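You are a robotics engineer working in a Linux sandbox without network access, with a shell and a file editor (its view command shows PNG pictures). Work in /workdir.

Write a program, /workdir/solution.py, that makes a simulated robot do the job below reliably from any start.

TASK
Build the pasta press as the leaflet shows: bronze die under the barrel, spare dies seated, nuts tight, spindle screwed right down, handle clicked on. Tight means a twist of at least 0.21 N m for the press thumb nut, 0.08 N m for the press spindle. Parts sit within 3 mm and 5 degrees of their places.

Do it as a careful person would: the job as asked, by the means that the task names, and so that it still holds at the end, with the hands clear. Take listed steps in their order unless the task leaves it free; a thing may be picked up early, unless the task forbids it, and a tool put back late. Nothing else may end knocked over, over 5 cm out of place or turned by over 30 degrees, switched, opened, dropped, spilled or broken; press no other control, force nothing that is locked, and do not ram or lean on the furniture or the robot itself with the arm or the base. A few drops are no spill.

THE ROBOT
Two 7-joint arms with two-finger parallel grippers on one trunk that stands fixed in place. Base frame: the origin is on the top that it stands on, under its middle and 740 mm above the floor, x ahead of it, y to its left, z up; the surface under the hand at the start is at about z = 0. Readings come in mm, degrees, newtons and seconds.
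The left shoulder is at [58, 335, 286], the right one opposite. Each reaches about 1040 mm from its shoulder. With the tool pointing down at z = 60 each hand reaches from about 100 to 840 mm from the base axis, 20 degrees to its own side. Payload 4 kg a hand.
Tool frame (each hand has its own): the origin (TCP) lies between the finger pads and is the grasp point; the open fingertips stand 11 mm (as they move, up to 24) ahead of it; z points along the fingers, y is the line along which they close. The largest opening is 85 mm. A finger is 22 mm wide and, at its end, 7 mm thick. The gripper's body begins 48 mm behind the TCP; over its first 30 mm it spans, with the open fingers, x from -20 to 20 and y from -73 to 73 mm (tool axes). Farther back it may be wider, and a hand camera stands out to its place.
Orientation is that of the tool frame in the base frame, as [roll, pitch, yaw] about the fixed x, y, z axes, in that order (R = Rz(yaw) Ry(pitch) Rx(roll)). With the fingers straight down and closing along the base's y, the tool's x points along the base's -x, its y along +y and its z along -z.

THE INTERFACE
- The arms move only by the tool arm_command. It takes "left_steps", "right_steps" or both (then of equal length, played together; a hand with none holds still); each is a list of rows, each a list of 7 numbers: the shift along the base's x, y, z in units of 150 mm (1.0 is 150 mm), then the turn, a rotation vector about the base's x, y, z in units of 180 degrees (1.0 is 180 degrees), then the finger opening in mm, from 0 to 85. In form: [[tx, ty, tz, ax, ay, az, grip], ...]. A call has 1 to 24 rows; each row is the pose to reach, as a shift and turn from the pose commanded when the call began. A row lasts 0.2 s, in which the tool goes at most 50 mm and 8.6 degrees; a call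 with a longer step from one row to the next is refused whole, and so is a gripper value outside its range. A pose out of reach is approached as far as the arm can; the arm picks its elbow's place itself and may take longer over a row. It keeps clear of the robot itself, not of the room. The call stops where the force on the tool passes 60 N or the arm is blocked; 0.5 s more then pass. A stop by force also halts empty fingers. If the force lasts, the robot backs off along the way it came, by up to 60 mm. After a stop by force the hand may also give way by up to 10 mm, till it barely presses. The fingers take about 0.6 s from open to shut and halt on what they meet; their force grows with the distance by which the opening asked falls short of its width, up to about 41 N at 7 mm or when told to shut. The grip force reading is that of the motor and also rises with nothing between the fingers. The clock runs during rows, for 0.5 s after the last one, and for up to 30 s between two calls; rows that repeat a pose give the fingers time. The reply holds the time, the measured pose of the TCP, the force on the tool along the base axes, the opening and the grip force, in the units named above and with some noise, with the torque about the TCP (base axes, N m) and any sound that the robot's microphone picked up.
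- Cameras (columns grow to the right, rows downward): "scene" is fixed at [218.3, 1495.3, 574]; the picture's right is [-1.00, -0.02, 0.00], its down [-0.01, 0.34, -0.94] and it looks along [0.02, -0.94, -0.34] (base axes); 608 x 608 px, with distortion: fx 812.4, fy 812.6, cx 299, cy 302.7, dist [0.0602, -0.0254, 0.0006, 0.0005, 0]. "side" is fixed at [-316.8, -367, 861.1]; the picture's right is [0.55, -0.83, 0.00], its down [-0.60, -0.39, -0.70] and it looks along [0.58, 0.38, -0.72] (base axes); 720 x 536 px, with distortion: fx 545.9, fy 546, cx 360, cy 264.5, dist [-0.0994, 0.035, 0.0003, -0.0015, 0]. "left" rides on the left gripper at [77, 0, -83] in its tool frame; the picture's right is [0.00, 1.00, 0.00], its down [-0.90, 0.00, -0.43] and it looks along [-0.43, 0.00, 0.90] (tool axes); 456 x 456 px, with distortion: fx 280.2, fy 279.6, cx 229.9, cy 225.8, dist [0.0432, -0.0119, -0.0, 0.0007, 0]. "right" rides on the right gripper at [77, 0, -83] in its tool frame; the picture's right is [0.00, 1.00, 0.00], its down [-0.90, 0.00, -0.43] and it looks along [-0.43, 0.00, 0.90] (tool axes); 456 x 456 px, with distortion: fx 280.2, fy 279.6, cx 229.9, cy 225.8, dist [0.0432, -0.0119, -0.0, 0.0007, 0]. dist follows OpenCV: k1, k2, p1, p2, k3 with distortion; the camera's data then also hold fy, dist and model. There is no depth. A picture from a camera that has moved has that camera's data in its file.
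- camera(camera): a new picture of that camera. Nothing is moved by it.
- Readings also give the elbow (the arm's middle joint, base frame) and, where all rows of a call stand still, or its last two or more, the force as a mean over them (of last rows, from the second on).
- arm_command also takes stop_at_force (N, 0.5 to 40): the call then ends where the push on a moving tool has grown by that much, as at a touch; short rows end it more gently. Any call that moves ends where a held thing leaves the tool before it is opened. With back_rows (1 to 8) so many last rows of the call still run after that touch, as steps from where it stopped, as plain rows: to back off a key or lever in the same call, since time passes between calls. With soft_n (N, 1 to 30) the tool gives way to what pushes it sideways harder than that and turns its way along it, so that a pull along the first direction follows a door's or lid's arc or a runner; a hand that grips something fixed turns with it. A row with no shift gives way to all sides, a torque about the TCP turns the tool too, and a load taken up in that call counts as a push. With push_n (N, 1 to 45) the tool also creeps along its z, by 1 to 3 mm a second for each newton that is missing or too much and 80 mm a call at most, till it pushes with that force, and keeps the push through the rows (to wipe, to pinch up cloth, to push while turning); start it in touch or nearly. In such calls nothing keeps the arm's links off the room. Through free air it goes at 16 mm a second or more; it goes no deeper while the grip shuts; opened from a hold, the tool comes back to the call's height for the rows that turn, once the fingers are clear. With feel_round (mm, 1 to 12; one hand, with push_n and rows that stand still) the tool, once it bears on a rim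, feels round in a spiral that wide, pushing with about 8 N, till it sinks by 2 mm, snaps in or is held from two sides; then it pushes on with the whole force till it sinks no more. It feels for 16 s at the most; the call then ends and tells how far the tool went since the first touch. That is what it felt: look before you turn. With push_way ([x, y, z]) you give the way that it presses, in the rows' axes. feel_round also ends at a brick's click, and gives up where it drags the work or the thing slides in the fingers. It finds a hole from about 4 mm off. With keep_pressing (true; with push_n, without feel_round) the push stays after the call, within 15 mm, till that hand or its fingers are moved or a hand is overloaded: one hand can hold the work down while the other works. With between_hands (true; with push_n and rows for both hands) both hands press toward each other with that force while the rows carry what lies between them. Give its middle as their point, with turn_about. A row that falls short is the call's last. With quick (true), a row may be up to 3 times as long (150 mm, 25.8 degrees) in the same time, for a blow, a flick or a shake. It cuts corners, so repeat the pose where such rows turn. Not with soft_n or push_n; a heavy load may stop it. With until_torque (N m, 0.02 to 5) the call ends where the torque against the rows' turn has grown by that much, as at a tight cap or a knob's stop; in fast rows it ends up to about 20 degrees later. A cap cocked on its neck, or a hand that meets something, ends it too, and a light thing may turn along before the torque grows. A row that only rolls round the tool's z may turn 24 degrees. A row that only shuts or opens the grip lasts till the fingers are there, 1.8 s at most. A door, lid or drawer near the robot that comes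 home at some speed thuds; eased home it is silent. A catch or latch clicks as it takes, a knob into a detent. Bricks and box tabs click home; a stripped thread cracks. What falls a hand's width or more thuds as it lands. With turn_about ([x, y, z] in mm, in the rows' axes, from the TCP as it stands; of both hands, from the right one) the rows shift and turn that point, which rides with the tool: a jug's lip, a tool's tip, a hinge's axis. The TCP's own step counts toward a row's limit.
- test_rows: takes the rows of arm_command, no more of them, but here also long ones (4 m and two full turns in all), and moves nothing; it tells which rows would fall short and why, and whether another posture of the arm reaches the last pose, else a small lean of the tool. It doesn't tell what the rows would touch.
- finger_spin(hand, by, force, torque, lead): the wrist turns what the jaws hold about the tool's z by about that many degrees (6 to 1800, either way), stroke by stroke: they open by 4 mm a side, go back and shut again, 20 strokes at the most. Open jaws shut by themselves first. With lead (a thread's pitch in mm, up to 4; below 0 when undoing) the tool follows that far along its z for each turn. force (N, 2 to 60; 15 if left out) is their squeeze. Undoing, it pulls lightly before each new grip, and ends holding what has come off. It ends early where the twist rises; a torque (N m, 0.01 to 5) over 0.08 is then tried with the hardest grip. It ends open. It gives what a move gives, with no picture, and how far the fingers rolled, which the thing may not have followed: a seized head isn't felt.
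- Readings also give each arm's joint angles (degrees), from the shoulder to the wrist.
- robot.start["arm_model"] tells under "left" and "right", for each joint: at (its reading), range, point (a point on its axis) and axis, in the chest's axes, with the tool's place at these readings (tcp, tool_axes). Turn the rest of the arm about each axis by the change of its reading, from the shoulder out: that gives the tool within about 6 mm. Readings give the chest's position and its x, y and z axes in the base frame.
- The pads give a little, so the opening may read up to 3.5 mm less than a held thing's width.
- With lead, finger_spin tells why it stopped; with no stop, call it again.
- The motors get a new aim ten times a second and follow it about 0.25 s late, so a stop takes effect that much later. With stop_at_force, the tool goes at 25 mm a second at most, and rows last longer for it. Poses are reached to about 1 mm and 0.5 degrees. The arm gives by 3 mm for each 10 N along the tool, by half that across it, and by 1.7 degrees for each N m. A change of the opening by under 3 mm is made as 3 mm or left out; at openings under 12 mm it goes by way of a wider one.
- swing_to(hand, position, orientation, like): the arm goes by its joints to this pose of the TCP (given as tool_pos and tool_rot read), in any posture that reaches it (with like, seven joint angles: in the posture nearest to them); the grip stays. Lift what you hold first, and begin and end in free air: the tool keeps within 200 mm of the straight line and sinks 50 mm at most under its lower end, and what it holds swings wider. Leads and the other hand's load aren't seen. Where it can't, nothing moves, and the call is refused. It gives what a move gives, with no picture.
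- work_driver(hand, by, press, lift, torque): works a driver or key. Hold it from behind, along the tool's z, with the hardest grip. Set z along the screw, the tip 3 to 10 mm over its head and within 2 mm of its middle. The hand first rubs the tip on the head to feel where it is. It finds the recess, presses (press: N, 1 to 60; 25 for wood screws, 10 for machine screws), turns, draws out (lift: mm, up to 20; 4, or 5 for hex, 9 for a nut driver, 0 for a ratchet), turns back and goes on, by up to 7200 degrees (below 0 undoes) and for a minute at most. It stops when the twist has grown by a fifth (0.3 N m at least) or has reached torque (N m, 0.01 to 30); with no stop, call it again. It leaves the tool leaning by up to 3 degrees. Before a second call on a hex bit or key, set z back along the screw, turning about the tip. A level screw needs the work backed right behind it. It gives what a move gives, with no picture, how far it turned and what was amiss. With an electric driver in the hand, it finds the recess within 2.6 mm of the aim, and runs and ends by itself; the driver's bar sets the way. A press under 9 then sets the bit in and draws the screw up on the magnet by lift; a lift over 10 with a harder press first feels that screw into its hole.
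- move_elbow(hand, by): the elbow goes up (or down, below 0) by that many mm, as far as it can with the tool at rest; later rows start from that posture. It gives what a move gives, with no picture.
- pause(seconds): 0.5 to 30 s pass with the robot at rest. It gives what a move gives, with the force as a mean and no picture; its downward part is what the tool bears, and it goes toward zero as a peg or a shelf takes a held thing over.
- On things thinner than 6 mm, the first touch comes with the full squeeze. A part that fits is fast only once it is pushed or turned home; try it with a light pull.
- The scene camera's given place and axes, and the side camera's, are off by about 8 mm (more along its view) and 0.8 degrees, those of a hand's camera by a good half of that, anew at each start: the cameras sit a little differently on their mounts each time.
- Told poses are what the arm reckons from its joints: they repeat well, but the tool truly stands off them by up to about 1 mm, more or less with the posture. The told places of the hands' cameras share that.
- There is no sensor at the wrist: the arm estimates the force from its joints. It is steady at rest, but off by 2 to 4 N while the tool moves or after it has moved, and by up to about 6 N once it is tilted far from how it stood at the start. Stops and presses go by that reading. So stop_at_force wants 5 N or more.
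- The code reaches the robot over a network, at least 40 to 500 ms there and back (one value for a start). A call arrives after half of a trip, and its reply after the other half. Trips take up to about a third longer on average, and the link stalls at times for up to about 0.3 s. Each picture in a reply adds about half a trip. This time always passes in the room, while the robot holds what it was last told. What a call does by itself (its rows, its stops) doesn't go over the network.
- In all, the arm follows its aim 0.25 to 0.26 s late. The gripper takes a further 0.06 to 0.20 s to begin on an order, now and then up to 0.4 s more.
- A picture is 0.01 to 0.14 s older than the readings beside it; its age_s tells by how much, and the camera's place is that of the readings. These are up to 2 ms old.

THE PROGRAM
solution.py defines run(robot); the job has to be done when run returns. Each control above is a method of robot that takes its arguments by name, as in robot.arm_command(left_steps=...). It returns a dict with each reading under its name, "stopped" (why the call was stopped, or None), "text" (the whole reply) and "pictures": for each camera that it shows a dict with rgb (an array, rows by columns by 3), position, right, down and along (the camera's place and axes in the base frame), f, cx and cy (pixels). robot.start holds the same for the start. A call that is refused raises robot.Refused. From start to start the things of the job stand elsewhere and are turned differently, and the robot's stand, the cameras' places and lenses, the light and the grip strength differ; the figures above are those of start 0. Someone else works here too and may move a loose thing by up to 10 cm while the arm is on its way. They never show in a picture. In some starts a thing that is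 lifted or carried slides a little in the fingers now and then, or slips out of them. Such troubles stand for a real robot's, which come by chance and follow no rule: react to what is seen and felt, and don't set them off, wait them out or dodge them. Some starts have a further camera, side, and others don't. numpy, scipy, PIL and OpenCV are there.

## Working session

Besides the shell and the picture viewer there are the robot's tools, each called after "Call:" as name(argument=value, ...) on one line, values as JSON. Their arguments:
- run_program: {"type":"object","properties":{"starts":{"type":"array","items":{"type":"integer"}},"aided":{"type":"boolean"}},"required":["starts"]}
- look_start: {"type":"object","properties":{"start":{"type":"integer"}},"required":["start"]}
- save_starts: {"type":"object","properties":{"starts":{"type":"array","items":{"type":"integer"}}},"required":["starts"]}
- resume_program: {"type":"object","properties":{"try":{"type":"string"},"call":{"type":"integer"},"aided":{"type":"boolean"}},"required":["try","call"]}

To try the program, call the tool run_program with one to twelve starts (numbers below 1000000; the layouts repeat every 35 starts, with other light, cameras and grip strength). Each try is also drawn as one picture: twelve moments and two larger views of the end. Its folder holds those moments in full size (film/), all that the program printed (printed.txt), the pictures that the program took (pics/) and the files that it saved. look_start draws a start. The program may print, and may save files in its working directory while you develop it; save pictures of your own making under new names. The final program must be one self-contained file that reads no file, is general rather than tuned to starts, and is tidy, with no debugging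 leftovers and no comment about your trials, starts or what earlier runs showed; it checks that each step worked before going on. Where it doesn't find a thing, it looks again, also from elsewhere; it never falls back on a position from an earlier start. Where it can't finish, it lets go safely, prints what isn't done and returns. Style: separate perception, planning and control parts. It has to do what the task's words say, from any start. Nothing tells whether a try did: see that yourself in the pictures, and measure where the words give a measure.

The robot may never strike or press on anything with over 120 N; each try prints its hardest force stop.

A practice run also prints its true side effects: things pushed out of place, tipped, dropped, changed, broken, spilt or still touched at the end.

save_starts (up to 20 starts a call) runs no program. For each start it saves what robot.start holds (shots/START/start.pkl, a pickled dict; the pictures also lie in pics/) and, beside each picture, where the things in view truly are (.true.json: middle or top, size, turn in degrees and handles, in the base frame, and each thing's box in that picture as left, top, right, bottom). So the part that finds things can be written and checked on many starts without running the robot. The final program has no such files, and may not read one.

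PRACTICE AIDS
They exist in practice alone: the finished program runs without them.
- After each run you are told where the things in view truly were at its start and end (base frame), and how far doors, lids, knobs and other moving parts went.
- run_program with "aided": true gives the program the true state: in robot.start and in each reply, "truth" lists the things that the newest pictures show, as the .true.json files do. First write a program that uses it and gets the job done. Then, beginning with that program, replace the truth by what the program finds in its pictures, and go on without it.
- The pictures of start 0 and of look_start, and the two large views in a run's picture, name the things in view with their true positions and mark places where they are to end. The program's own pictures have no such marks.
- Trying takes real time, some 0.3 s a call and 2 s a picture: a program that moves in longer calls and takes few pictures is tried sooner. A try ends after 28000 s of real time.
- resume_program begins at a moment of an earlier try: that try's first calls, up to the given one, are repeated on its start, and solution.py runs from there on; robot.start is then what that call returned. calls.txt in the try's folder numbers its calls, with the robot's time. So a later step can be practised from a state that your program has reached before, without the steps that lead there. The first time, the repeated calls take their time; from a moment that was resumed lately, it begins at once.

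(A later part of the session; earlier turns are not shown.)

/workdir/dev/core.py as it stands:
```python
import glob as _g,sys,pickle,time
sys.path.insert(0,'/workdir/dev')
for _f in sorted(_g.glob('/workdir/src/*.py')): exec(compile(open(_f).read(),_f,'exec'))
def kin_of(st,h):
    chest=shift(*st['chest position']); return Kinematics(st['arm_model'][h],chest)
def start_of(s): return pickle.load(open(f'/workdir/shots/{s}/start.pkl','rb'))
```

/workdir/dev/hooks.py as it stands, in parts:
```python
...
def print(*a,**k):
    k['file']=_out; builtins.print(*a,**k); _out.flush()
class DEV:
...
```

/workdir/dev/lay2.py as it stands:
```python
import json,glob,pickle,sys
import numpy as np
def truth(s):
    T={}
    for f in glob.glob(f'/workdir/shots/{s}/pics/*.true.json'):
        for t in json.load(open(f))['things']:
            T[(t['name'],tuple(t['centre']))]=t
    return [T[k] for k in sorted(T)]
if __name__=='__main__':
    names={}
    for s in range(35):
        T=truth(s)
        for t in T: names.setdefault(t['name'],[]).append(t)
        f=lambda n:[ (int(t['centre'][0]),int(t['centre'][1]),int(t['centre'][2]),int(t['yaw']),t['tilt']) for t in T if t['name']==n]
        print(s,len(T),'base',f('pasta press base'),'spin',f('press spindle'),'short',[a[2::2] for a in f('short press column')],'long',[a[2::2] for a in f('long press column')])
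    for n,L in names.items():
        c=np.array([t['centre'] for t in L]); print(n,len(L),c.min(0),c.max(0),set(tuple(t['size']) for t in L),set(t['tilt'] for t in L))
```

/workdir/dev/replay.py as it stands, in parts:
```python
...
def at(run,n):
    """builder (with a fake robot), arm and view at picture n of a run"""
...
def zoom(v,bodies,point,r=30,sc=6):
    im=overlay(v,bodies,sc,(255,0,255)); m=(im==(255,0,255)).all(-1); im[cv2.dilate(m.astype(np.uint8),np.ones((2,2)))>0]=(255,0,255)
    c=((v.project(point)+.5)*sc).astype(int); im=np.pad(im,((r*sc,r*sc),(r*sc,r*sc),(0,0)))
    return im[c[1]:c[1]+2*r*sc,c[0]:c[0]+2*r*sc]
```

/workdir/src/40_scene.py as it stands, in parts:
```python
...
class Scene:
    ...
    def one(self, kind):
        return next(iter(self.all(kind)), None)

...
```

```bash
cd /workdir; cat src/80_builder.py src/90_run.py dev/run_a.py dev/hooks.py dev/build.py
```

```text
# ======================================================================================
# Control: building the press
# ======================================================================================

def descent(total, *marks, pace=5.0):
    """Depths for the rows of a way down; they are short around the marks."""
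    depths = [0.0]
    while len(depths) < 2 or depths[-1] < total - 1e-6:
        near = min([abs(mark - depths[-1] - 1.5) for mark in marks] + [99])
        depths.append(min(total, depths[-1] + np.clip((near - 3) / 2, 1, pace)))
    return depths[1:]


class Carrier:
    """Takes parts from the table and puts them on the press."""

    def __init__(self, crew):
        self.crew, self.scene = crew, crew.scene

    def plan(self, kind, grips, onward):
        """The best arm, loose part, grip and reach to take a part from which `onward` has a reach."""
        best = None
        for arm, part in itertools.product(self.crew.arms, self.scene.loose(kind)):
            reacher = self.crew.reacher(arm, part)
            for grip in sorted(grips, key=lambda grip: grip.cost):
                bonus = (arm in self.crew.working) * 1.5 - grip.cost
                if best and best[0] > 34 + bonus:
                    break
                pick = reacher.to_part(grip, part.pose)
                place = pick and onward(reacher, grip, part)
                if place and (not best or pick.merit + place.merit + bonus > best[0]):
                    best = pick.merit + place.merit + bonus, arm, part, grip, pick
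        if best: print("  plan", best[1].name, round(best[0], 1), "cost", round(best[3].cost, 1), np.round(best[4].posture))  # dev
        return best and best[1:]

    def to_place(self, step):
        return lambda reacher, grip, _: reacher.to_place(grip, step, self.scene.one("base"))

    def to_free_spot(self, reacher, grip, part):
        return next(filter(None, (reacher.to_part(grip, spot) for spot in free_spots(self.scene, part))), None)

    def pick(self, arm, part, grip, reach):
        arm.grasp = grip
        arm.grip(grip.opening)
        self.crew.hover(arm, reach)
        expected = part.pose
        view = self.crew.look(arm)
        if not self.scene.confirm(part, [view]):
            DEV.draw(view, [part])  # dev
            self.scene.parts.remove(part)
            raise Trouble(f"the {part.kind} is not where it was")
        DEV.draw(view, [part])  # dev
        tool = part.pose @ inverse(expected) @ reach.tool
        arm.move(raised(tool, PICK_RISE))
        if arm.lower(descent(PICK_RISE - 8)):
            raise Trouble(f"the hand met something over the {part.kind}")
        arm.settle(raised(tool, 6))
        if arm.lower(descent(6, 6)):
            raise Trouble(f"the hand met something beside the {part.kind}")
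        arm.grip(0)
        if not arm.holding:
            print("    gap", arm.gap)  # dev
            raise Trouble(f"the fingers missed the {part.kind}")
        view = self.crew.look(arm)
        offset = (inverse(arm.pose) @ tool)[:3, 3] * [1, 0, 1]
        part.pose = arm.pose @ shift(*offset) @ inverse(grip.pose)
        arm.hold = Hold(part, arm.pose, view, self.scene.parts)
        DEV.draw(view, [part])  # dev
        self.crew.withdraw(arm)

    def release(self, arm):
        arm.hold = None
        arm.grip(arm.grasp.opening)

    def put_down(self, arm):
        """Stand the held part on a free spot of the table."""
        part, grip = arm.part, arm.grasp
        reach = self.to_free_spot(self.crew.reacher(arm, part), grip, part)
        if not reach:
            raise Trouble(f"there is no free spot for the {part.kind}")
        self.crew.hover(arm, reach)
        arm.lower(descent(PICK_RISE + 4, PICK_RISE))
        part.pose, part.rest = reach.tool @ inverse(grip.pose), standing_rest(part.kind)
        self.release(arm)
        self.crew.withdraw(arm)

    def fetch(self, step):
        """Take a part for a step, first shifting it if it can't be taken there as it lies."""
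        for _ in range(3):
            plan = self.plan(step.kind, GRIPS[step.kind], self.to_place(step))
            if plan:
                self.pick(*plan)
                return plan[0]
            plan = self.plan(step.kind, GRIPS[step.kind] + SHIFTING_GRIPS[step.kind], self.to_free_spot)
            if not plan:
                break
            self.pick(*plan)
            self.put_down(plan[0])
        raise Trouble(f"no hand can take the {step.kind} to its place")

    def hover(self, arm, step):
        """Hold the part over its place; returns the reach, and a view from there."""
        scene, part = self.scene, arm.part
        for _ in range(3):
            reach = self.crew.reacher(arm, part).to_place(arm.grasp, step, scene.one("base"))
            if not reach:
                raise Trouble(f"the {part.kind} can't be taken to its place")
            self.crew.hover(arm, reach)
            view = self.crew.look(arm)
            slid = arm.hold.follow(arm.pose, view, scene.parts)
            if slid is None:
                DEV.draw(view, [part])  # dev
                raise Trouble(f"the {part.kind} can't be made out between the fingers")
            if not slid:
                break
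            DEV.draw(view, [part])  # dev
            arm.grasp = arm.grasp.holding(arm.hold.pose)
            self.crew.withdraw(arm)
        else:
            raise Trouble(f"the {part.kind} keeps sliding in the fingers")
        return reach, view

    def approach(self, arm, step):
        """Bring the held part just over its entry; returns its place."""
        scene, base = self.scene, self.scene.one("base")
        reach, view = self.hover(arm, step)
        twin = inverse(raised(base.pose @ step.place, step.slide)) @ reach.tool @ inverse(arm.grasp.pose)
        if scene.follow_press([view]) is False:
            DEV.draw(view, scene.press + [arm.part])  # dev
            raise Trouble("the press is not where it was")
        place = base.pose @ step.place @ twin
        if step.mate != "base":
            mate = scene.one(step.mate)
            scene.follow_fitted(mate, [view])
            place[:2, 3] = mate.pose[:2, 3]
        DEV.draw(view, scene.press + [arm.part])  # dev
        arm.settle(raised(place @ inverse(arm.hold.pose), step.entry + 4))
        return place

    def insert(self, arm, step, tool):
        """Lower the held part, feeling round where it bears; whether it got to where it belongs."""
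        goal, last = tool[2, 3] + step.slide + step.proud, np.inf
        while True:
            above = arm.pose[2, 3] - goal
            entry = arm.pose[2, 3] - tool[2, 3] - step.entry
            met = arm.lower(descent(above + 5 * (step.slide == 0), entry, above))
            above = arm.pose[2, 3] - goal
            print("    insert", met, "above", round(above, 1), np.round(arm.pose[:2, 3] - tool[:2, 3], 1), arm.reading("ft_force"))  # dev
            if above < 2.2:
                return met or step.slide > 0
            if above > last - 1.0:
                return False
            last = above
            arm.push(10, rows=2, feel_round=4)
            print("    feel", round(arm.pose[2, 3] - goal, 1), np.round(arm.pose[:2, 3] - tool[:2, 3], 1))  # dev

    def place(self, arm, step):
        scene, part = self.scene, arm.part
        for _ in range(2):
            place = self.approach(arm, step)
            if self.insert(arm, step, place @ inverse(arm.hold.pose)):
                break
            self.crew.look(arm)  # dev
            self.crew.withdraw(arm)
        else:
            raise Trouble(f"the {step.kind} doesn't go in")
        self.release(arm)
        part.pose, part.step = raised(place, step.proud), step
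        arm.move(raised(arm.aim, min(55, arm.reach.top[2, 3] - arm.aim[2, 3])), step=15)
        view = self.crew.look(arm)
        scene.follow_press([view])
        scene.follow_fitted(part, [view])
        DEV.draw(view, scene.press)  # dev
        self.crew.withdraw(arm)
        share = presence(part, [view], scene.parts)
        if share is not None and share < 0.08:
            scene.parts.remove(part)
            raise Trouble(f"the {step.kind} is not seen in its place")


STROKES = (170, 120, 80, 50)
FEELER = 16.0       # the opening at which the fingertips bear on a part's top beside its pin or rod


class Fastener:
    """Screws or pushes home the parts that stand proud of their places."""

    def __init__(self, crew):
        self.crew, self.scene = crew, crew.scene

    def hover(self, part, grip, strokes):
        """Bring a hand over a part; returns its arm, the stroke, and the tool's pose at home."""
        crew, base = self.crew, self.scene.one("base")
        for stroke in strokes:
            reaches = {arm: crew.reacher(arm, part).to_place(grip, part.step, base, stroke)
                       for arm in crew.arms}
            able = [arm for arm in crew.arms if reaches[arm]]
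            if able:
                break
        else:
            raise Trouble(f"no hand has room to fasten the {part.kind}")
        arm = max(able, key=lambda arm: reaches[arm].merit + 3 * (arm in crew.working))
        print("  fasten", arm.name, stroke, round(reaches[arm].merit, 1), np.round(reaches[arm].posture))  # dev
        arm.grasp = grip
        arm.grip(max(grip.opening, 50))
        crew.hover(arm, reaches[arm])
        view = crew.look(arm)
        if self.scene.follow_press([view]) is False:
            raise Trouble("the press is not where it was")
        self.scene.follow_fitted(part, [view])
        DEV.draw(view, self.scene.press)  # dev
        arm.grip(grip.opening)
        tool = reaches[arm].tool.copy()
        tool[:2, 3] = part.pose[:2, 3]
        return arm, stroke, tool

    def feel(self, arm, part, tool, opening):
        """Set the fingertips on a part's top; returns how far it stands above its place."""
        place = (self.scene.one("base").pose @ part.step.place)[2, 3]
        level = place + part.step.fastening.top + fingertip(opening)
        above = part.step.proud + 5
        arm.move(raised(arm.aim, level + above - arm.aim[2, 3]), step=15)
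        arm.grip(opening)
        arm.settle(raised(tool, level + above - tool[2, 3]), within=0.6)
        if not arm.lower(descent(above + 3, above - part.pose[2, 3] + place, pace=2)):
            raise Trouble(f"the {part.kind} is not felt in its place")
        height = arm.pose[2, 3] - level
        print("    feel top", round(height, 1))  # dev
        part.pose = raised(part.pose, place + height - part.pose[2, 3])
        return height

    def run_down(self, arm, tool, height, stroke, fastening):
        """Screw stroke by stroke; whether the torque was reached."""
        rolled = 0.0
        for _ in range(int((height / fastening.pitch + 1.5) * 360 / stroke) + 1):
            arm.roll(-rolled)
            arm.settle(raised(tool, max(height, 0)), within=0.8)
            rolled, tight = arm.spin(stroke, fastening)
            height -= fastening.pitch * rolled / 360
            rolled = wrap(yaw_of(tool) - yaw_of(arm.pose) - 90) + 90
            if tight:
                print("    tight at", round(height, 1), "t", self.crew.link.readings["time_s"])  # dev
                break
        arm.roll(-rolled)
        return tight

    def screw(self, part):
        grip, fastening = GRIPS[part.kind][0], part.step.fastening
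        arm, stroke, tool = self.hover(part, grip, STROKES)
        height = self.feel(arm, part, tool, FEELER)
        for _ in range(3):
            arm.move(raised(arm.aim, 4))
            arm.grip(grip.opening)
            if arm.lower(descent(arm.aim[2, 3] - tool[2, 3] - max(height, 0))):
                raise Trouble(f"the hand met something beside the {part.kind}")
            tight = self.run_down(arm, tool, height, stroke, fastening)
            height = self.feel(arm, part, tool, FEELER)
            if tight and height < 1.5:
                return self.crew.withdraw(arm)
        raise Trouble(f"the {part.kind} doesn't go home")

    def click(self, part, snaps):
        """Push a part till more than so many snaps have been heard."""
        arm, _, tool = self.hover(part, Grip(0, Z * part.step.fastening.top, play=0), (0,))
        self.feel(arm, part, tool, 0)
        for force in (30, 45):
            if self.crew.link.snaps == snaps:
                arm.push(force)
                print("    push", force, self.crew.link.snaps - snaps, np.round(arm.pose[:3, 3] - tool[:3, 3], 1), arm.reading("ft_force"))  # dev
        height = self.feel(arm, part, tool, 0)
        self.crew.withdraw(arm)
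        if self.crew.link.snaps == snaps or height > 2.0:
            raise Trouble(f"the {part.kind} doesn't click on")


class Builder:
    """Works through the leaflet's steps, and sets things right where one goes wrong."""

    def __init__(self, robot):
        self.scene = Scene()
        self.crew = Crew(robot, self.scene)
        self.scout, self.carrier, self.fastener = Scout(self.crew), Carrier(self.crew), Fastener(self.crew)
        self.done = []

    def work(self, step, snaps):
        if not self.scene.fitted(step):
            self.carrier.place(self.carrier.fetch(step), step)
        if step.fastening and step.fastening.pitch:
            self.fastener.screw(self.scene.fitted(step))
        elif step.fastening:
            self.fastener.click(self.scene.fitted(step), snaps)

    def free_hand(self, arm):
        """Put down what a hand still holds, forget what it has lost, and take it up into the clear."""
        if arm.hold and arm.holding:
            self.crew.withdraw(arm)
            self.carrier.put_down(arm)
        elif arm.grasp:
            if arm.hold:
                self.scene.parts.remove(arm.part)
            self.carrier.release(arm)
            self.crew.withdraw(arm)

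    def recover(self, step):
        """Free the hands after a trouble and look at what has become of the things round them."""
        for arm in list(self.crew.working):
            spot = arm.pose[:3, 3]
            print("   recover", arm.name, spot, arm.gap, "t", self.crew.link.readings["time_s"], "call", DEV.calls)  # dev
            self.free_hand(arm)
            self.scout.look_again(arm, spot, step)

    def persist(self, step):
        print("STEP", step.kind, self.crew.link.readings["time_s"], "call", DEV.calls)  # dev
        snaps = self.crew.link.snaps
        for attempt in range(7):
            try:
                if attempt:
                    self.recover(step)
                return self.work(step, snaps)
            except Trouble as trouble:
                print(f"{step.kind}: {trouble}")
        raise Trouble(f"the {step.kind} could not be fitted")

    def build(self):
        self.scout.survey()
        for step in STEPS:
            DEV.save(self, STEPS.index(step))  # dev
            self.persist(step)
            self.done.append(step)

    def finish(self):
        """Let go, take the hands clear, and tell what isn't done."""
        for arm in self.crew.arms:
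            try:
                if arm in self.crew.working:
                    self.free_hand(arm)
                    self.crew.rest(arm)
            except Trouble as trouble:
                print(f"The {arm.name} hand is not put away: {trouble}")
        left = [step.kind for step in STEPS if step not in self.done]
        print("Not done: " + ", ".join(left) if left else "The pasta press is built.")


def run(robot):
    builder = Builder(robot)
    try:
        builder.build()
    except Trouble as trouble:
        print(f"Stopped: {trouble}")
    finally:
        builder.finish()
def run(robot):
    b,first=DEV.start(robot,RESUME)
    try:
        try:
            if first is None: b.build()
            else:
                b.done=STEPS[:first]
                for i in range(first,min(LAST+1,len(STEPS))):
                    DEV.save(b,i); b.persist(STEPS[i]); b.done.append(STEPS[i])
        except Trouble as t: print('Stopped:',t)
        b.finish()
    except Exception: traceback.print_exc(file=_out); traceback.print_exc(file=__import__('sys').stdout)
    finally: DEV.end(robot)
import pickle, time, traceback, os, base64, zlib
import builtins
_out=open('dev.txt','w')
def print(*a,**k):
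    k['file']=_out; builtins.print(*a,**k); _out.flush()
class DEV:
    NAMES={'pasta press base':'base','catch dish':'dish','short press column':'short column','long press column':'long column','press barrel':'barrel','press piston':'piston','press bridge':'bridge','press thumb nut':'nut','press spindle':'spindle'}
    truth=[]; n=0; calls=0; log=[]; settles=[]; crew=None
    @staticmethod
    def snap(crew,arm,view):
        r=crew.link.readings; DEV.truth=r.get('truth') or []; DEV.n+=1
        if isinstance(DEV.truth,dict): DEV.truth=DEV.truth.get('things',[])
        DEV.log.append(dict(n=DEV.n,call=DEV.calls,hand=arm.name,picture=r['pictures'][arm.name],truth=DEV.truth,hold=(arm.hold.pose,arm.hold.error,arm.hold.quality) if arm.hold else None,held=crew.scene.parts.index(arm.part) if arm.part else None,
            readings={k:v for k,v in r.items() if k not in('pictures','text','truth','arm_model')},parts=DEV.parts(crew.scene),mount=(arm.mount.correction,arm.mount.wood)))
    @staticmethod
    def parts(scene): return [(p.kind,p.pose,STEPS.index(p.step) if p.step else None,RESTS[p.kind].index(p.rest) if p.rest else None) for p in scene.parts]
    @staticmethod
    def error(part):
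        T=[t for t in DEV.truth if DEV.NAMES.get(t['name'],t['name'])==part.kind]
        if not T: return ''
        t=min(T,key=lambda t:np.linalg.norm(part.middle-t['centre']))
        s='err'+str(np.round(part.middle-t['centre'],1))
        if part.kind in BARS+('base',): s+=' yaw%.1f'%(wrap(2*(yaw_of(part.pose)-t['yaw']))/2)
        if t['tilt']: s+=' tilt%s'%t['tilt']
        return s
    @staticmethod
    def draw(v,bodies,scale=2):
        im=cv2.resize(v.image.clip(0,255).astype(np.uint8),None,fx=scale,fy=scale,interpolation=cv2.INTER_CUBIC)
        bodies=list(bodies)+[p for p in DEV.crew.scene.all('base') if len(bodies)>1 and p not in bodies]
        for b in bodies:
            c=Contour(b,v,[o for o in bodies if o is not b])
            for p in c.pixels if len(c) else []:
                q=((p+.5)*scale-.5).round().astype(int); im[q[1]:q[1]+2,q[0]:q[0]+2]=(255,0,255)
        cv2.imwrite('ov%03d.jpg'%DEV.n,im[...,::-1])
    @staticmethod
    def start(robot,RESUME=None):
        call=Link.call
        def counted(self,control,**a):
            try: r=call(self,control,**a)
            except Refusal as e:
                print('    REFUSED',control,e,{k:np.round(v,1).tolist() for k,v in a.items() if k in('like','position')},self.readings.get(a.get('hand','')+'_joint angles')); raise
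            DEV.calls+=1
            if r.get('stopped') and ('stop_at_force' not in a or 'left the' in r['stopped']): print('    STOP',DEV.calls,control,r['stopped'][:120].replace('the commanded pose is now the measured one',''))
            for l in r['text'].split('\n'):
                if not l.startswith(('time_s','left_','right_','chest','stopped','truth')) and 'joints allow' not in l and not l.startswith(('fingers rolled','strokes')) and control!='camera' and l.strip(): print('    TEXT',l[:300])
            return r
        Link.call=counted
        if RESUME:
            S=pickle.loads(zlib.decompress(base64.b64decode(RESUME)))
            now=dict(robot.start); robot.start={**S['start'],**{k:v for k,v in now.items() if k!='pictures'}}
            for p in robot.start['pictures'].values(): p['rgb']=np.full((456,456,3),100,np.uint8)
        b=Builder(robot); DEV.crew=b.crew
        if RESUME:
            DEV.calls,DEV.n=S['calls'],S['n']; b.scene.right_wall,b.scene.far_wall=S['walls']
            for k,pose,fitted,rest in S['parts']:
                p=Part(k,pose); p.step=None if fitted is None else STEPS[fitted]; p.rest=None if rest is None else RESTS[k][rest]; b.scene.parts.append(p)
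            for a in b.crew.arms: a.mount.correction,a.mount.wood,a.home,a.camera=S[a.name]
            b.crew.working={a for a in b.crew.arms if a.name in S['working']}
        return b,(S['step'] if RESUME else None)
    @staticmethod
    def save(b,step):
        st={k:v for k,v in b.crew.link.robot.start.items() if k not in('text','truth')}
        st['pictures']={h:{k:v for k,v in st['pictures'][h].items() if k!='rgb'} for h in('left','right')}
        S=dict(start=st,calls=DEV.calls,n=DEV.n,step=step,walls=(b.scene.right_wall,b.scene.far_wall),parts=DEV.parts(b.scene),working=[a.name for a in b.crew.working])
        for a in b.crew.arms: S[a.name]=(a.mount.correction,a.mount.wood,a.home,a.camera)
        pickle.dump(S,open('state%02d.pkl'%step,'wb'))
    @staticmethod
    def end(robot):
        builtins.print(''.join(open('dev.txt').readlines()[-1:])[:200])
        pickle.dump(dict(log=DEV.log,start=robot.start),open('log.pkl','wb'))
"""build.py RUNFILE [STATEFILE] [NAME=VALUE...] -> dev build;  build.py final -> the final program"""
import glob,sys,base64,zlib,pickle
src=''.join(open(f).read() for f in sorted(glob.glob('/workdir/src/*.py')))
if sys.argv[1]=='final':
    src=''.join(l for l in src.splitlines(True) if not l.rstrip().endswith('# dev'))
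else:
    src+='\n\n'+open('/workdir/dev/hooks.py').read()+'\nRESUME=None\nLAST=99\n'
    for a in sys.argv[2:]:
        if '=' in a: src+=a+'\n'
        else:
            raw=open(a,'rb').read(); S=pickle.loads(raw); print('resume at call',S['calls'],'step',S['step'])
            src+='RESUME=%r\n'%base64.b64encode(zlib.compress(raw))
    src+=open(sys.argv[1]).read()
open('/workdir/solution.py','w').write(src)
```

```bash
cd /workdir; cat dev/replay.py dev/ov.py dev/ed.py dev/t17.py dev/t18.py; tail -50 runs/022_start0/dev.txt; ls runs/022_start0
```

```text
exec(open('/workdir/dev/logs.py').read()); exec(open('/workdir/dev/fake.py').read())
import warnings; warnings.simplefilter('ignore')
import os; _cwd=os.getcwd(); os.chdir('/tmp'); exec(open('/workdir/dev/hooks.py').read()); os.chdir(_cwd); del print
_L={}
def logof(run):
    if run not in _L: _L[run]=pickle.load(open(f'/workdir/runs/{run}/log.pkl','rb'))
    return _L[run]
def at(run,n):
    """builder (with a fake robot), arm and view at picture n of a run"""
    L=logof(run); e=[x for x in L['log'] if x['n']==n][0] if n>0 else L['log'][n]
    S=pickle.load(open(sorted(glob.glob(f'/workdir/runs/{run}/state*.pkl'))[0],'rb')) if glob.glob(f'/workdir/runs/{run}/state*.pkl') else None
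    f=Fake.__new__(Fake); f.start=dict(L['start']); f.r={**f.start,**e['readings']}; f.k={h:kin_of(f.start,h) for h in('left','right')}; f.log=[]
    b=Builder(f); b.crew.link.readings.update(e['readings']); DEV.crew=b.crew; DEV.truth=e['truth']
    for k,pose,fitted,rest in e['parts']:
        p=Part(k,pose); p.step=None if fitted is None or fitted is False else STEPS[fitted]; p.rest=None if rest is None else RESTS[k][min(rest,len(RESTS[k])-1)]; b.scene.parts.append(p)
    if S: b.scene.right_wall,b.scene.far_wall=S['walls']
    for a in b.crew.arms:
        a.aim=a.pose; a.opening=a.gap
        if S: a.mount.correction,a.mount.wood,a.home,a.camera=S[a.name]
    arm=getattr(b.crew,e['hand']); arm.mount.correction,arm.mount.wood=e['mount']; b.crew.working={arm}
    if e['held'] is not None: 
        h=arm.hold=Hold.__new__(Hold); h.part=b.scene.parts[e['held']]
        h.pose,h.error,h.quality=e['hold'] if isinstance(e['hold'],tuple) else (e['hold'],np.eye(4),.65)
    return b,arm,b.crew.view(arm,e['picture'])
def zoom(v,bodies,point,r=30,sc=6):
    im=overlay(v,bodies,sc,(255,0,255)); m=(im==(255,0,255)).all(-1); im[cv2.dilate(m.astype(np.uint8),np.ones((2,2)))>0]=(255,0,255)
    c=((v.project(point)+.5)*sc).astype(int); im=np.pad(im,((r*sc,r*sc),(r*sc,r*sc),(0,0)))
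    return im[c[1]:c[1]+2*r*sc,c[0]:c[0]+2*r*sc]
import sys,cv2,numpy as np
# ov.py ncols size RUN:idx[:x,y,r] ...
n,size=int(sys.argv[1]),int(sys.argv[2]); ims=[]
for a in sys.argv[3:]:
    p=a.split(':'); im=cv2.imread(f'/workdir/runs/{p[0]}/ov{int(p[1]):03d}.jpg')
    if len(p)>2: x,y,r=map(int,p[2].split(',')); im=im[max(0,y-r):y+r,max(0,x-r):x+r]
    ims.append(cv2.resize(im,(size,size),interpolation=cv2.INTER_AREA))
while len(ims)%n: ims.append(0*ims[0])
cv2.imwrite('/workdir/view/a.png',np.vstack([np.hstack(ims[i:i+n]) for i in range(0,len(ims),n)]))
def sub(p,old,new,cnt=1):
    s=open(p).read(); assert old in s,(p,old); open(p,'w').write(s.replace(old,new,cnt))
def between(p,a,b,new):
    s=open(p).read(); i=s.index(a); j=s.index(b,i) if b else len(s); open(p,'w').write(s[:i]+new+s[j:])
exec(open('/workdir/dev/replay.py').read())
ims=[]
for n in (41,23,63,55):
    b,arm,v=at('014_start2',n); t=time.time()
    r=arm.hold.follow(arm.pose,v,b.scene.parts); print(r,round(time.time()-t,1))
    ims.append(zoom(v,[arm.part],arm.part.middle,r=110,sc=2))
cv2.imwrite('/workdir/view/a.png',np.hstack(ims)[...,::-1])
for n in (33,41,55,59,63,92):
    b,arm,v=at('014_start2',n); print(n,b.scene.follow_press([v]))
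for n in range(14,60):
    try: b,arm,v=at('014_start3',n)
    except IndexError: continue
    if arm.part and arm.part.kind=='short column': print(n,b.scene.follow_press([v]))
exec(open('/workdir/dev/plan_all.py').read().split("if __name__")[0])
s=6
parts,rw,fw=pickle.load(open(f'/workdir/dev/scene{s}.pkl','rb'))
b=Builder(Fake(s)); c=b.carrier; sc=b.scene; sc.parts=[Part(*p) for p in parts]; sc.right_wall,sc.far_wall=rw,fw
for a in b.crew.arms: b.crew.rest(a)
for st in STEPS[:5]:
    p=sc.loose(st.kind)[0]; p.pose=sc.one('base').pose@st.place; p.step=st
part=sc.one('die plate')
for arm in b.crew.arms:
    r=b.crew.reacher(arm,part)
    for g in GRIPS['die plate']+SHIFTING_GRIPS['die plate']:
        a=r.to_part(g,part.pose); print(arm.name,a and round(a.merit,1), bool(r.to_place(g,STEPS[5],sc.one('base'))), bool(c.to_free_spot(r,g,part)),end=' ')
        for tw in twins('die plate'):
            T=part.pose@tw@g.pose; h=hand(g.opening)
            print('|',[round(r.obstacles.clearance(x,raised(T,z),30)) for z in(0,70) for x in(h.tips,h.upper)],[not np.isnan(arm.kinematics.postures([T],t)[0,0]) for t in TWISTS],end='')
        print()
print(np.round([p[:3,3] for p in free_spots(sc,part)][::3]))
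    insert True above -0.3 [ 0.4 -1.4] [ 3.7  0.3 -0.4]
    q 0.48 832    press [-0.1  0.3] -0.01 err[-1.6  0.7  0. ] yaw0.0
    fitted nut 0.35 86 [ 0.8 -0.6] -0.0 err[-0.6  0.5  0. ] 0.9992923736572266
  fasten left 170 16.4 [ 11.  -1.   0. 111.   0.  70. -23.]
    q 0.5 840    press [-0.2 -0.1] 0.04 err[-1.8  0.6  0. ] yaw0.1
    fitted nut 0.32 87 [ 0.2 -0.1] 0.0 err[-0.6  0.3  0. ] 0.9994707107543945
    feel top 7.3
    STOP 679 finger_spin the twist at the wrist rose to the torque asked for
    tight at -0.3 t 1445.6
    feel top -0.2
STEP spindle 1455.6 call 685
  plan left 35.4 cost 0.0 [ 57.  62.  -0.  31.   0.  88. 138.]
    confirm spindle 0.47 0.77 [-0.4 -0.4  0. ] err[-1.1  1.1 -0. ]
    hold 0.49 [-0.2  0.2 -0. ] bias [-2.2  0.2  1.3] [-0.  -0.9 -0. ] err[-0.9  1.4 -0. ] tilt1
    held 0.51 of 0.49 [-0.8 -0.  -0.5] [ 0.  -0.2 -0. ]  err[ 0.1 -0.3  0.3] tilt1
    q 0.57 728    press [-0.1  0.6] 0.13 err[-1.9  1.2  0. ] yaw0.2
    fitted bridge 0.56 132 [ 0.3 -0.7] -0.47 err[-1.7  0.4  0. ] yaw-0.8 0.5574840307235718
    insert True above 0.3 [ 1.7 -0.3] [ 3.1 -0.4 -2.1]
    q 0.56 886    press [ 0.2 -0. ] -0.04 err[-1.7  1.2  0. ] yaw0.1
    fitted spindle 0.61 121 [ 1.  -0.3] 0.0 err[-0.5  0.   0.4] 0.8538559079170227
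  fasten left 170 17.4 [ 18. -12.   0. 110.   0.  82.   0.]
    q 0.59 882    press [ 0.1 -0. ] 0.01 err[-1.6  1.1  0. ] yaw0.1
    fitted spindle 0.64 118 [ 0.  -0.1] -0.0 err[-0.5 -0.   0.4] 0.8785218596458435
    feel top 20.1
    STOP 772 finger_spin the twist at the wrist rose to the torque asked for
    tight at 0.2 t 1746.7
    feel top 0.1
STEP handle 1760.6 call 781
  plan left 37.2 cost 0.0 [ 28.  35.  -0.  99.   0.  46. 108.]
    confirm handle 0.41 0.76 [ 0.5 -0.7  0. ] 
    hold 0.37 [-0.1  0.2 -0. ] bias [ 1.9 -0.  -2.9] [ 0.  -0.6 -0.1] 
    held 0.49 of 0.37 [ 3.9 -0.2 -3.4] [ 0.  -1.7 -0.4] SLID 
    held 0.35 of 0.37 [ 2.7 -0.5 -4.4] [-0.  -2.1  0.4] SLID 
    held 0.39 of 0.37 [ 1.1  0.1 -1.5] [-0.   0.5  0.1] SLID 
handle: the handle keeps sliding in the fingers
   recover left [264.5 259.1 338.6] 27.7 t 1804.9 call 813
handle: there is no free spot for the handle
   recover left [264.5 259.1 338.6] 27.7 t 1804.9 call 813
handle: there is no free spot for the handle
   recover left [264.5 259.1 338.6] 27.7 t 1804.9 call 813
handle: there is no free spot for the handle
   recover left [264.5 259.1 338.6] 27.7 t 1804.9 call 813
handle: there is no free spot for the handle
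   recover left [264.5 259.1 338.6] 27.7 t 1804.9 call 813
handle: there is no free spot for the handle
   recover left [264.5 259.1 338.6] 27.7 t 1804.9 call 813
handle: there is no free spot for the handle
Stopped: the handle could not be fitted
The left hand is not put away: there is no free spot for the handle
Not done: handle
calls.txt
dev.txt
film.png
log.pkl
ov079.jpg
ov080.jpg
ov081.jpg
ov082.jpg
ov083.jpg
ov084.jpg
ov085.jpg
ov086.jpg
ov087.jpg
ov088.jpg
ov089.jpg
ov090.jpg
ov091.jpg
ov092.jpg
ov093.jpg
printed.txt
solution.py
state13.pkl
state14.pkl
state15.pkl
```

```bash
cd /workdir; cat > dev/t19.py <<'EOF'
exec(open('/workdir/dev/replay.py').read())
ims=[]
for n in (89,90,91):
    b,arm,v=at('022_start0',n); p=b.scene.one('handle')
    if n==90: pass
    ims.append(zoom(v,[p],p.middle,r=150,sc=2))
    print([t for t in DEV.truth if 'andle' in t['name']])
cv2.imwrite('/workdir/view/a.png',np.hstack(ims)[...,::-1])
EOF
python3 dev/t19.py
```

```text
[{'name': 'press handle', 'centre': [475.0, 109.0, 15.0], 'size': [152.0, 28.0, 30.0], 'yaw': -135.0, 'tilt': 0, 'foot_top_z': [0.0, 30.0]}]
[{'name': 'press handle', 'centre': [474.0, 110.0, 15.0], 'size': [152.0, 28.0, 30.0], 'yaw': -136.0, 'tilt': 0, 'foot_top_z': [0.0, 30.0]}]
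[{'name': 'press handle', 'centre': [275.0, 262.0, 334.0], 'size': [152.0, 28.0, 30.0], 'yaw': 12.0, 'tilt': 0, 'foot_top_z': [319.0, 349.0]}]
```

View /workdir/view/a.png

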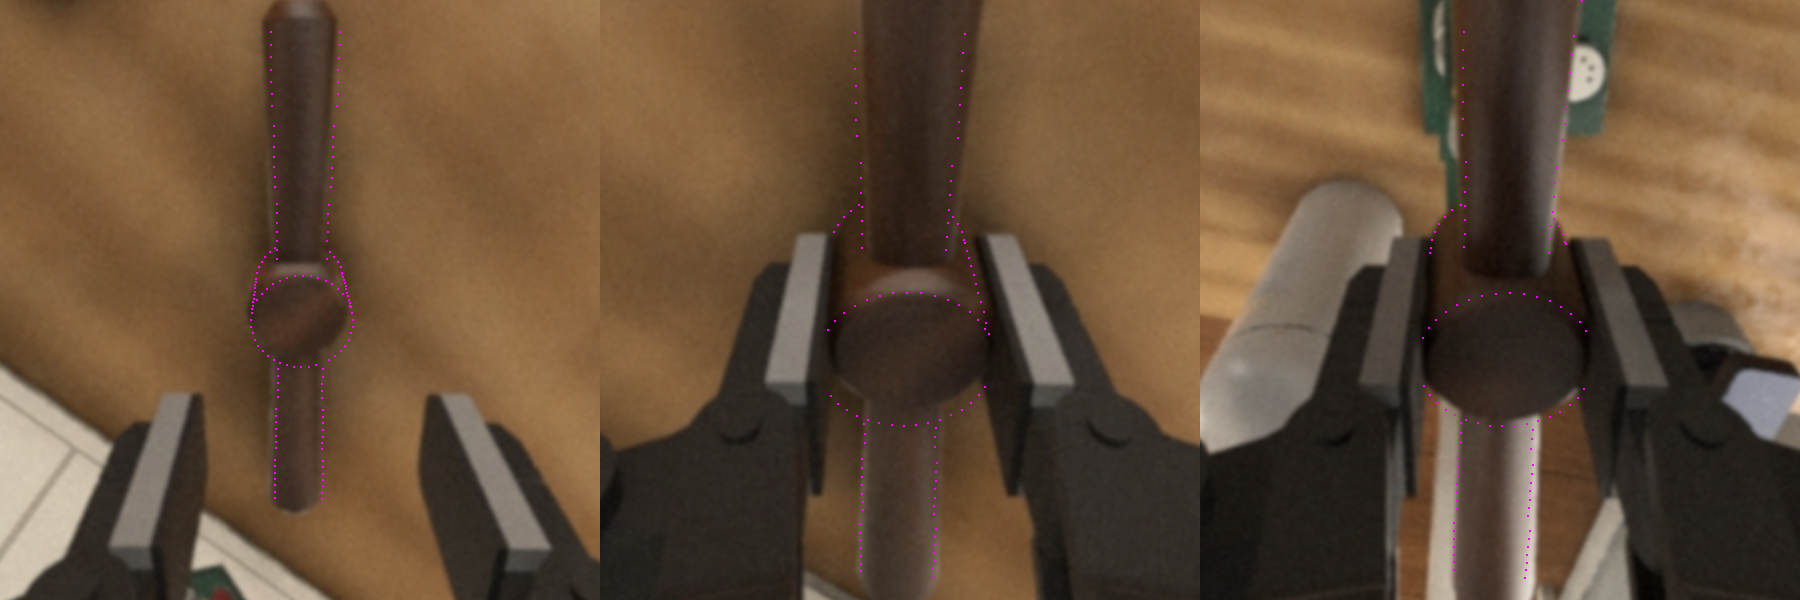

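```bash
cd /workdir; cat > dev/t20.py <<'EOF'
exec(open('/workdir/dev/replay.py').read())
ims=[]
for run,n in (('022_start0',89),('022_start0',90),('022_start0',91)):
    b,arm,v=at(run,n); p=b.scene.one('handle')
    im=(255*(v.image/255)**0.6).clip(0,255).astype(np.uint8)
    ims.append(cv2.resize(im[0:456,130:330],None,fx=3,fy=3,interpolation=cv2.INTER_CUBIC))
cv2.imwrite('/workdir/view/a.png',np.hstack(ims)[...,::-1])
EOF
python3 dev/t20.py; cat dev/logs.py | head -50
```

```text
exec(open('/workdir/dev/core.py').read())
from PIL import Image
from lay2 import truth
import glob
NAMES={'pasta press base':'base','catch dish':'dish','short press column':'short column','long press column':'long column','press barrel':'barrel','press piston':'piston','press bridge':'bridge','press thumb nut':'nut','press spindle':'spindle'}
def load(path):
    L=pickle.load(open(path+'/log.pkl','rb')); mounts={h:Mount(L['start']['pictures'][h]) for h in('left','right')}; views=[]
    def mk(h,pic,r,tag):
        o='left' if h=='right' else 'right'; P=lambda h:pose_from_reading(r[h+'_tool_pos'],r[h+'_tool_rot'])
        rob=[Body(hand(r[h+'_finger_gap']).fingers,P(h)),TRUNK,Body(hand(r[o+'_finger_gap']).whole,P(o))]+kin_of(L['start'],h).bodies(np.array(r[h+'_joint angles']))[:2]+kin_of(L['start'],o).bodies(np.array(r[o+'_joint angles']))
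        v=View(pic,mounts[h],rob); v.tag=tag; v.side=h; v.r=r; views.append(v)
    for h in mounts: mk(h,L['start']['pictures'][h],L['start'],'start')
    for e in L['log']: mk(e['hand'],e['picture'],e['readings'],e['tag'])
    return views,mounts,L
def true_parts(s):
    out=[]
    for t in truth(s):
        k=NAMES.get(t['name'],t['name']); sh=SHAPES[k]
        P=planar(*t['centre'],t['yaw'])
        if t['tilt']>20: P=P@turn(X*t['tilt'])
        P=P@shift(z=-sh.middle[2])
        if t['tilt']<3: P[2,3]=round(P[2,3]/10)*10
        p=Part(k,P); p.t=t; out.append(p)
    return out
def runs():
    r={}
    for p in sorted(glob.glob('/workdir/runs/009_start24')+glob.glob('/workdir/runs/01[01]_start*')): r[int(p.split('start')[1])]=p
    return r
def overlay(v,bodies,scale=2,color=(255,0,255)):
    im=cv2.resize(v.image.clip(0,255).astype(np.uint8),None,fx=scale,fy=scale,interpolation=cv2.INTER_CUBIC)
    for b in bodies:
        c=Contour(b,v,[o for o in bodies if o is not b])
        for p in c.pixels if len(c) else []:
            q=((p+.5)*scale-.5).round().astype(int); im[q[1],q[0]]=color
    return im
def grid_of(ims,n,path='/workdir/view/a.png'):
    ims=list(ims); H=max(i.shape[0] for i in ims);W=max(i.shape[1] for i in ims)
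    ims=[np.pad(i,((0,H-i.shape[0]),(0,W-i.shape[1]),(0,0))) for i in ims]
    while len(ims)%n: ims.append(np.zeros_like(ims[0]))
    Image.fromarray(np.vstack([np.hstack(ims[i:i+n]) for i in range(0,len(ims),n)]).astype(np.uint8)).save(path)
def loadcal(s):
    views,mounts,L=load(runs()[s]); cal=pickle.load(open('/workdir/dev/cal.pkl','rb'))[s]
    for h in mounts: mounts[h].correction=cal[h]
    return views,mounts,L
```

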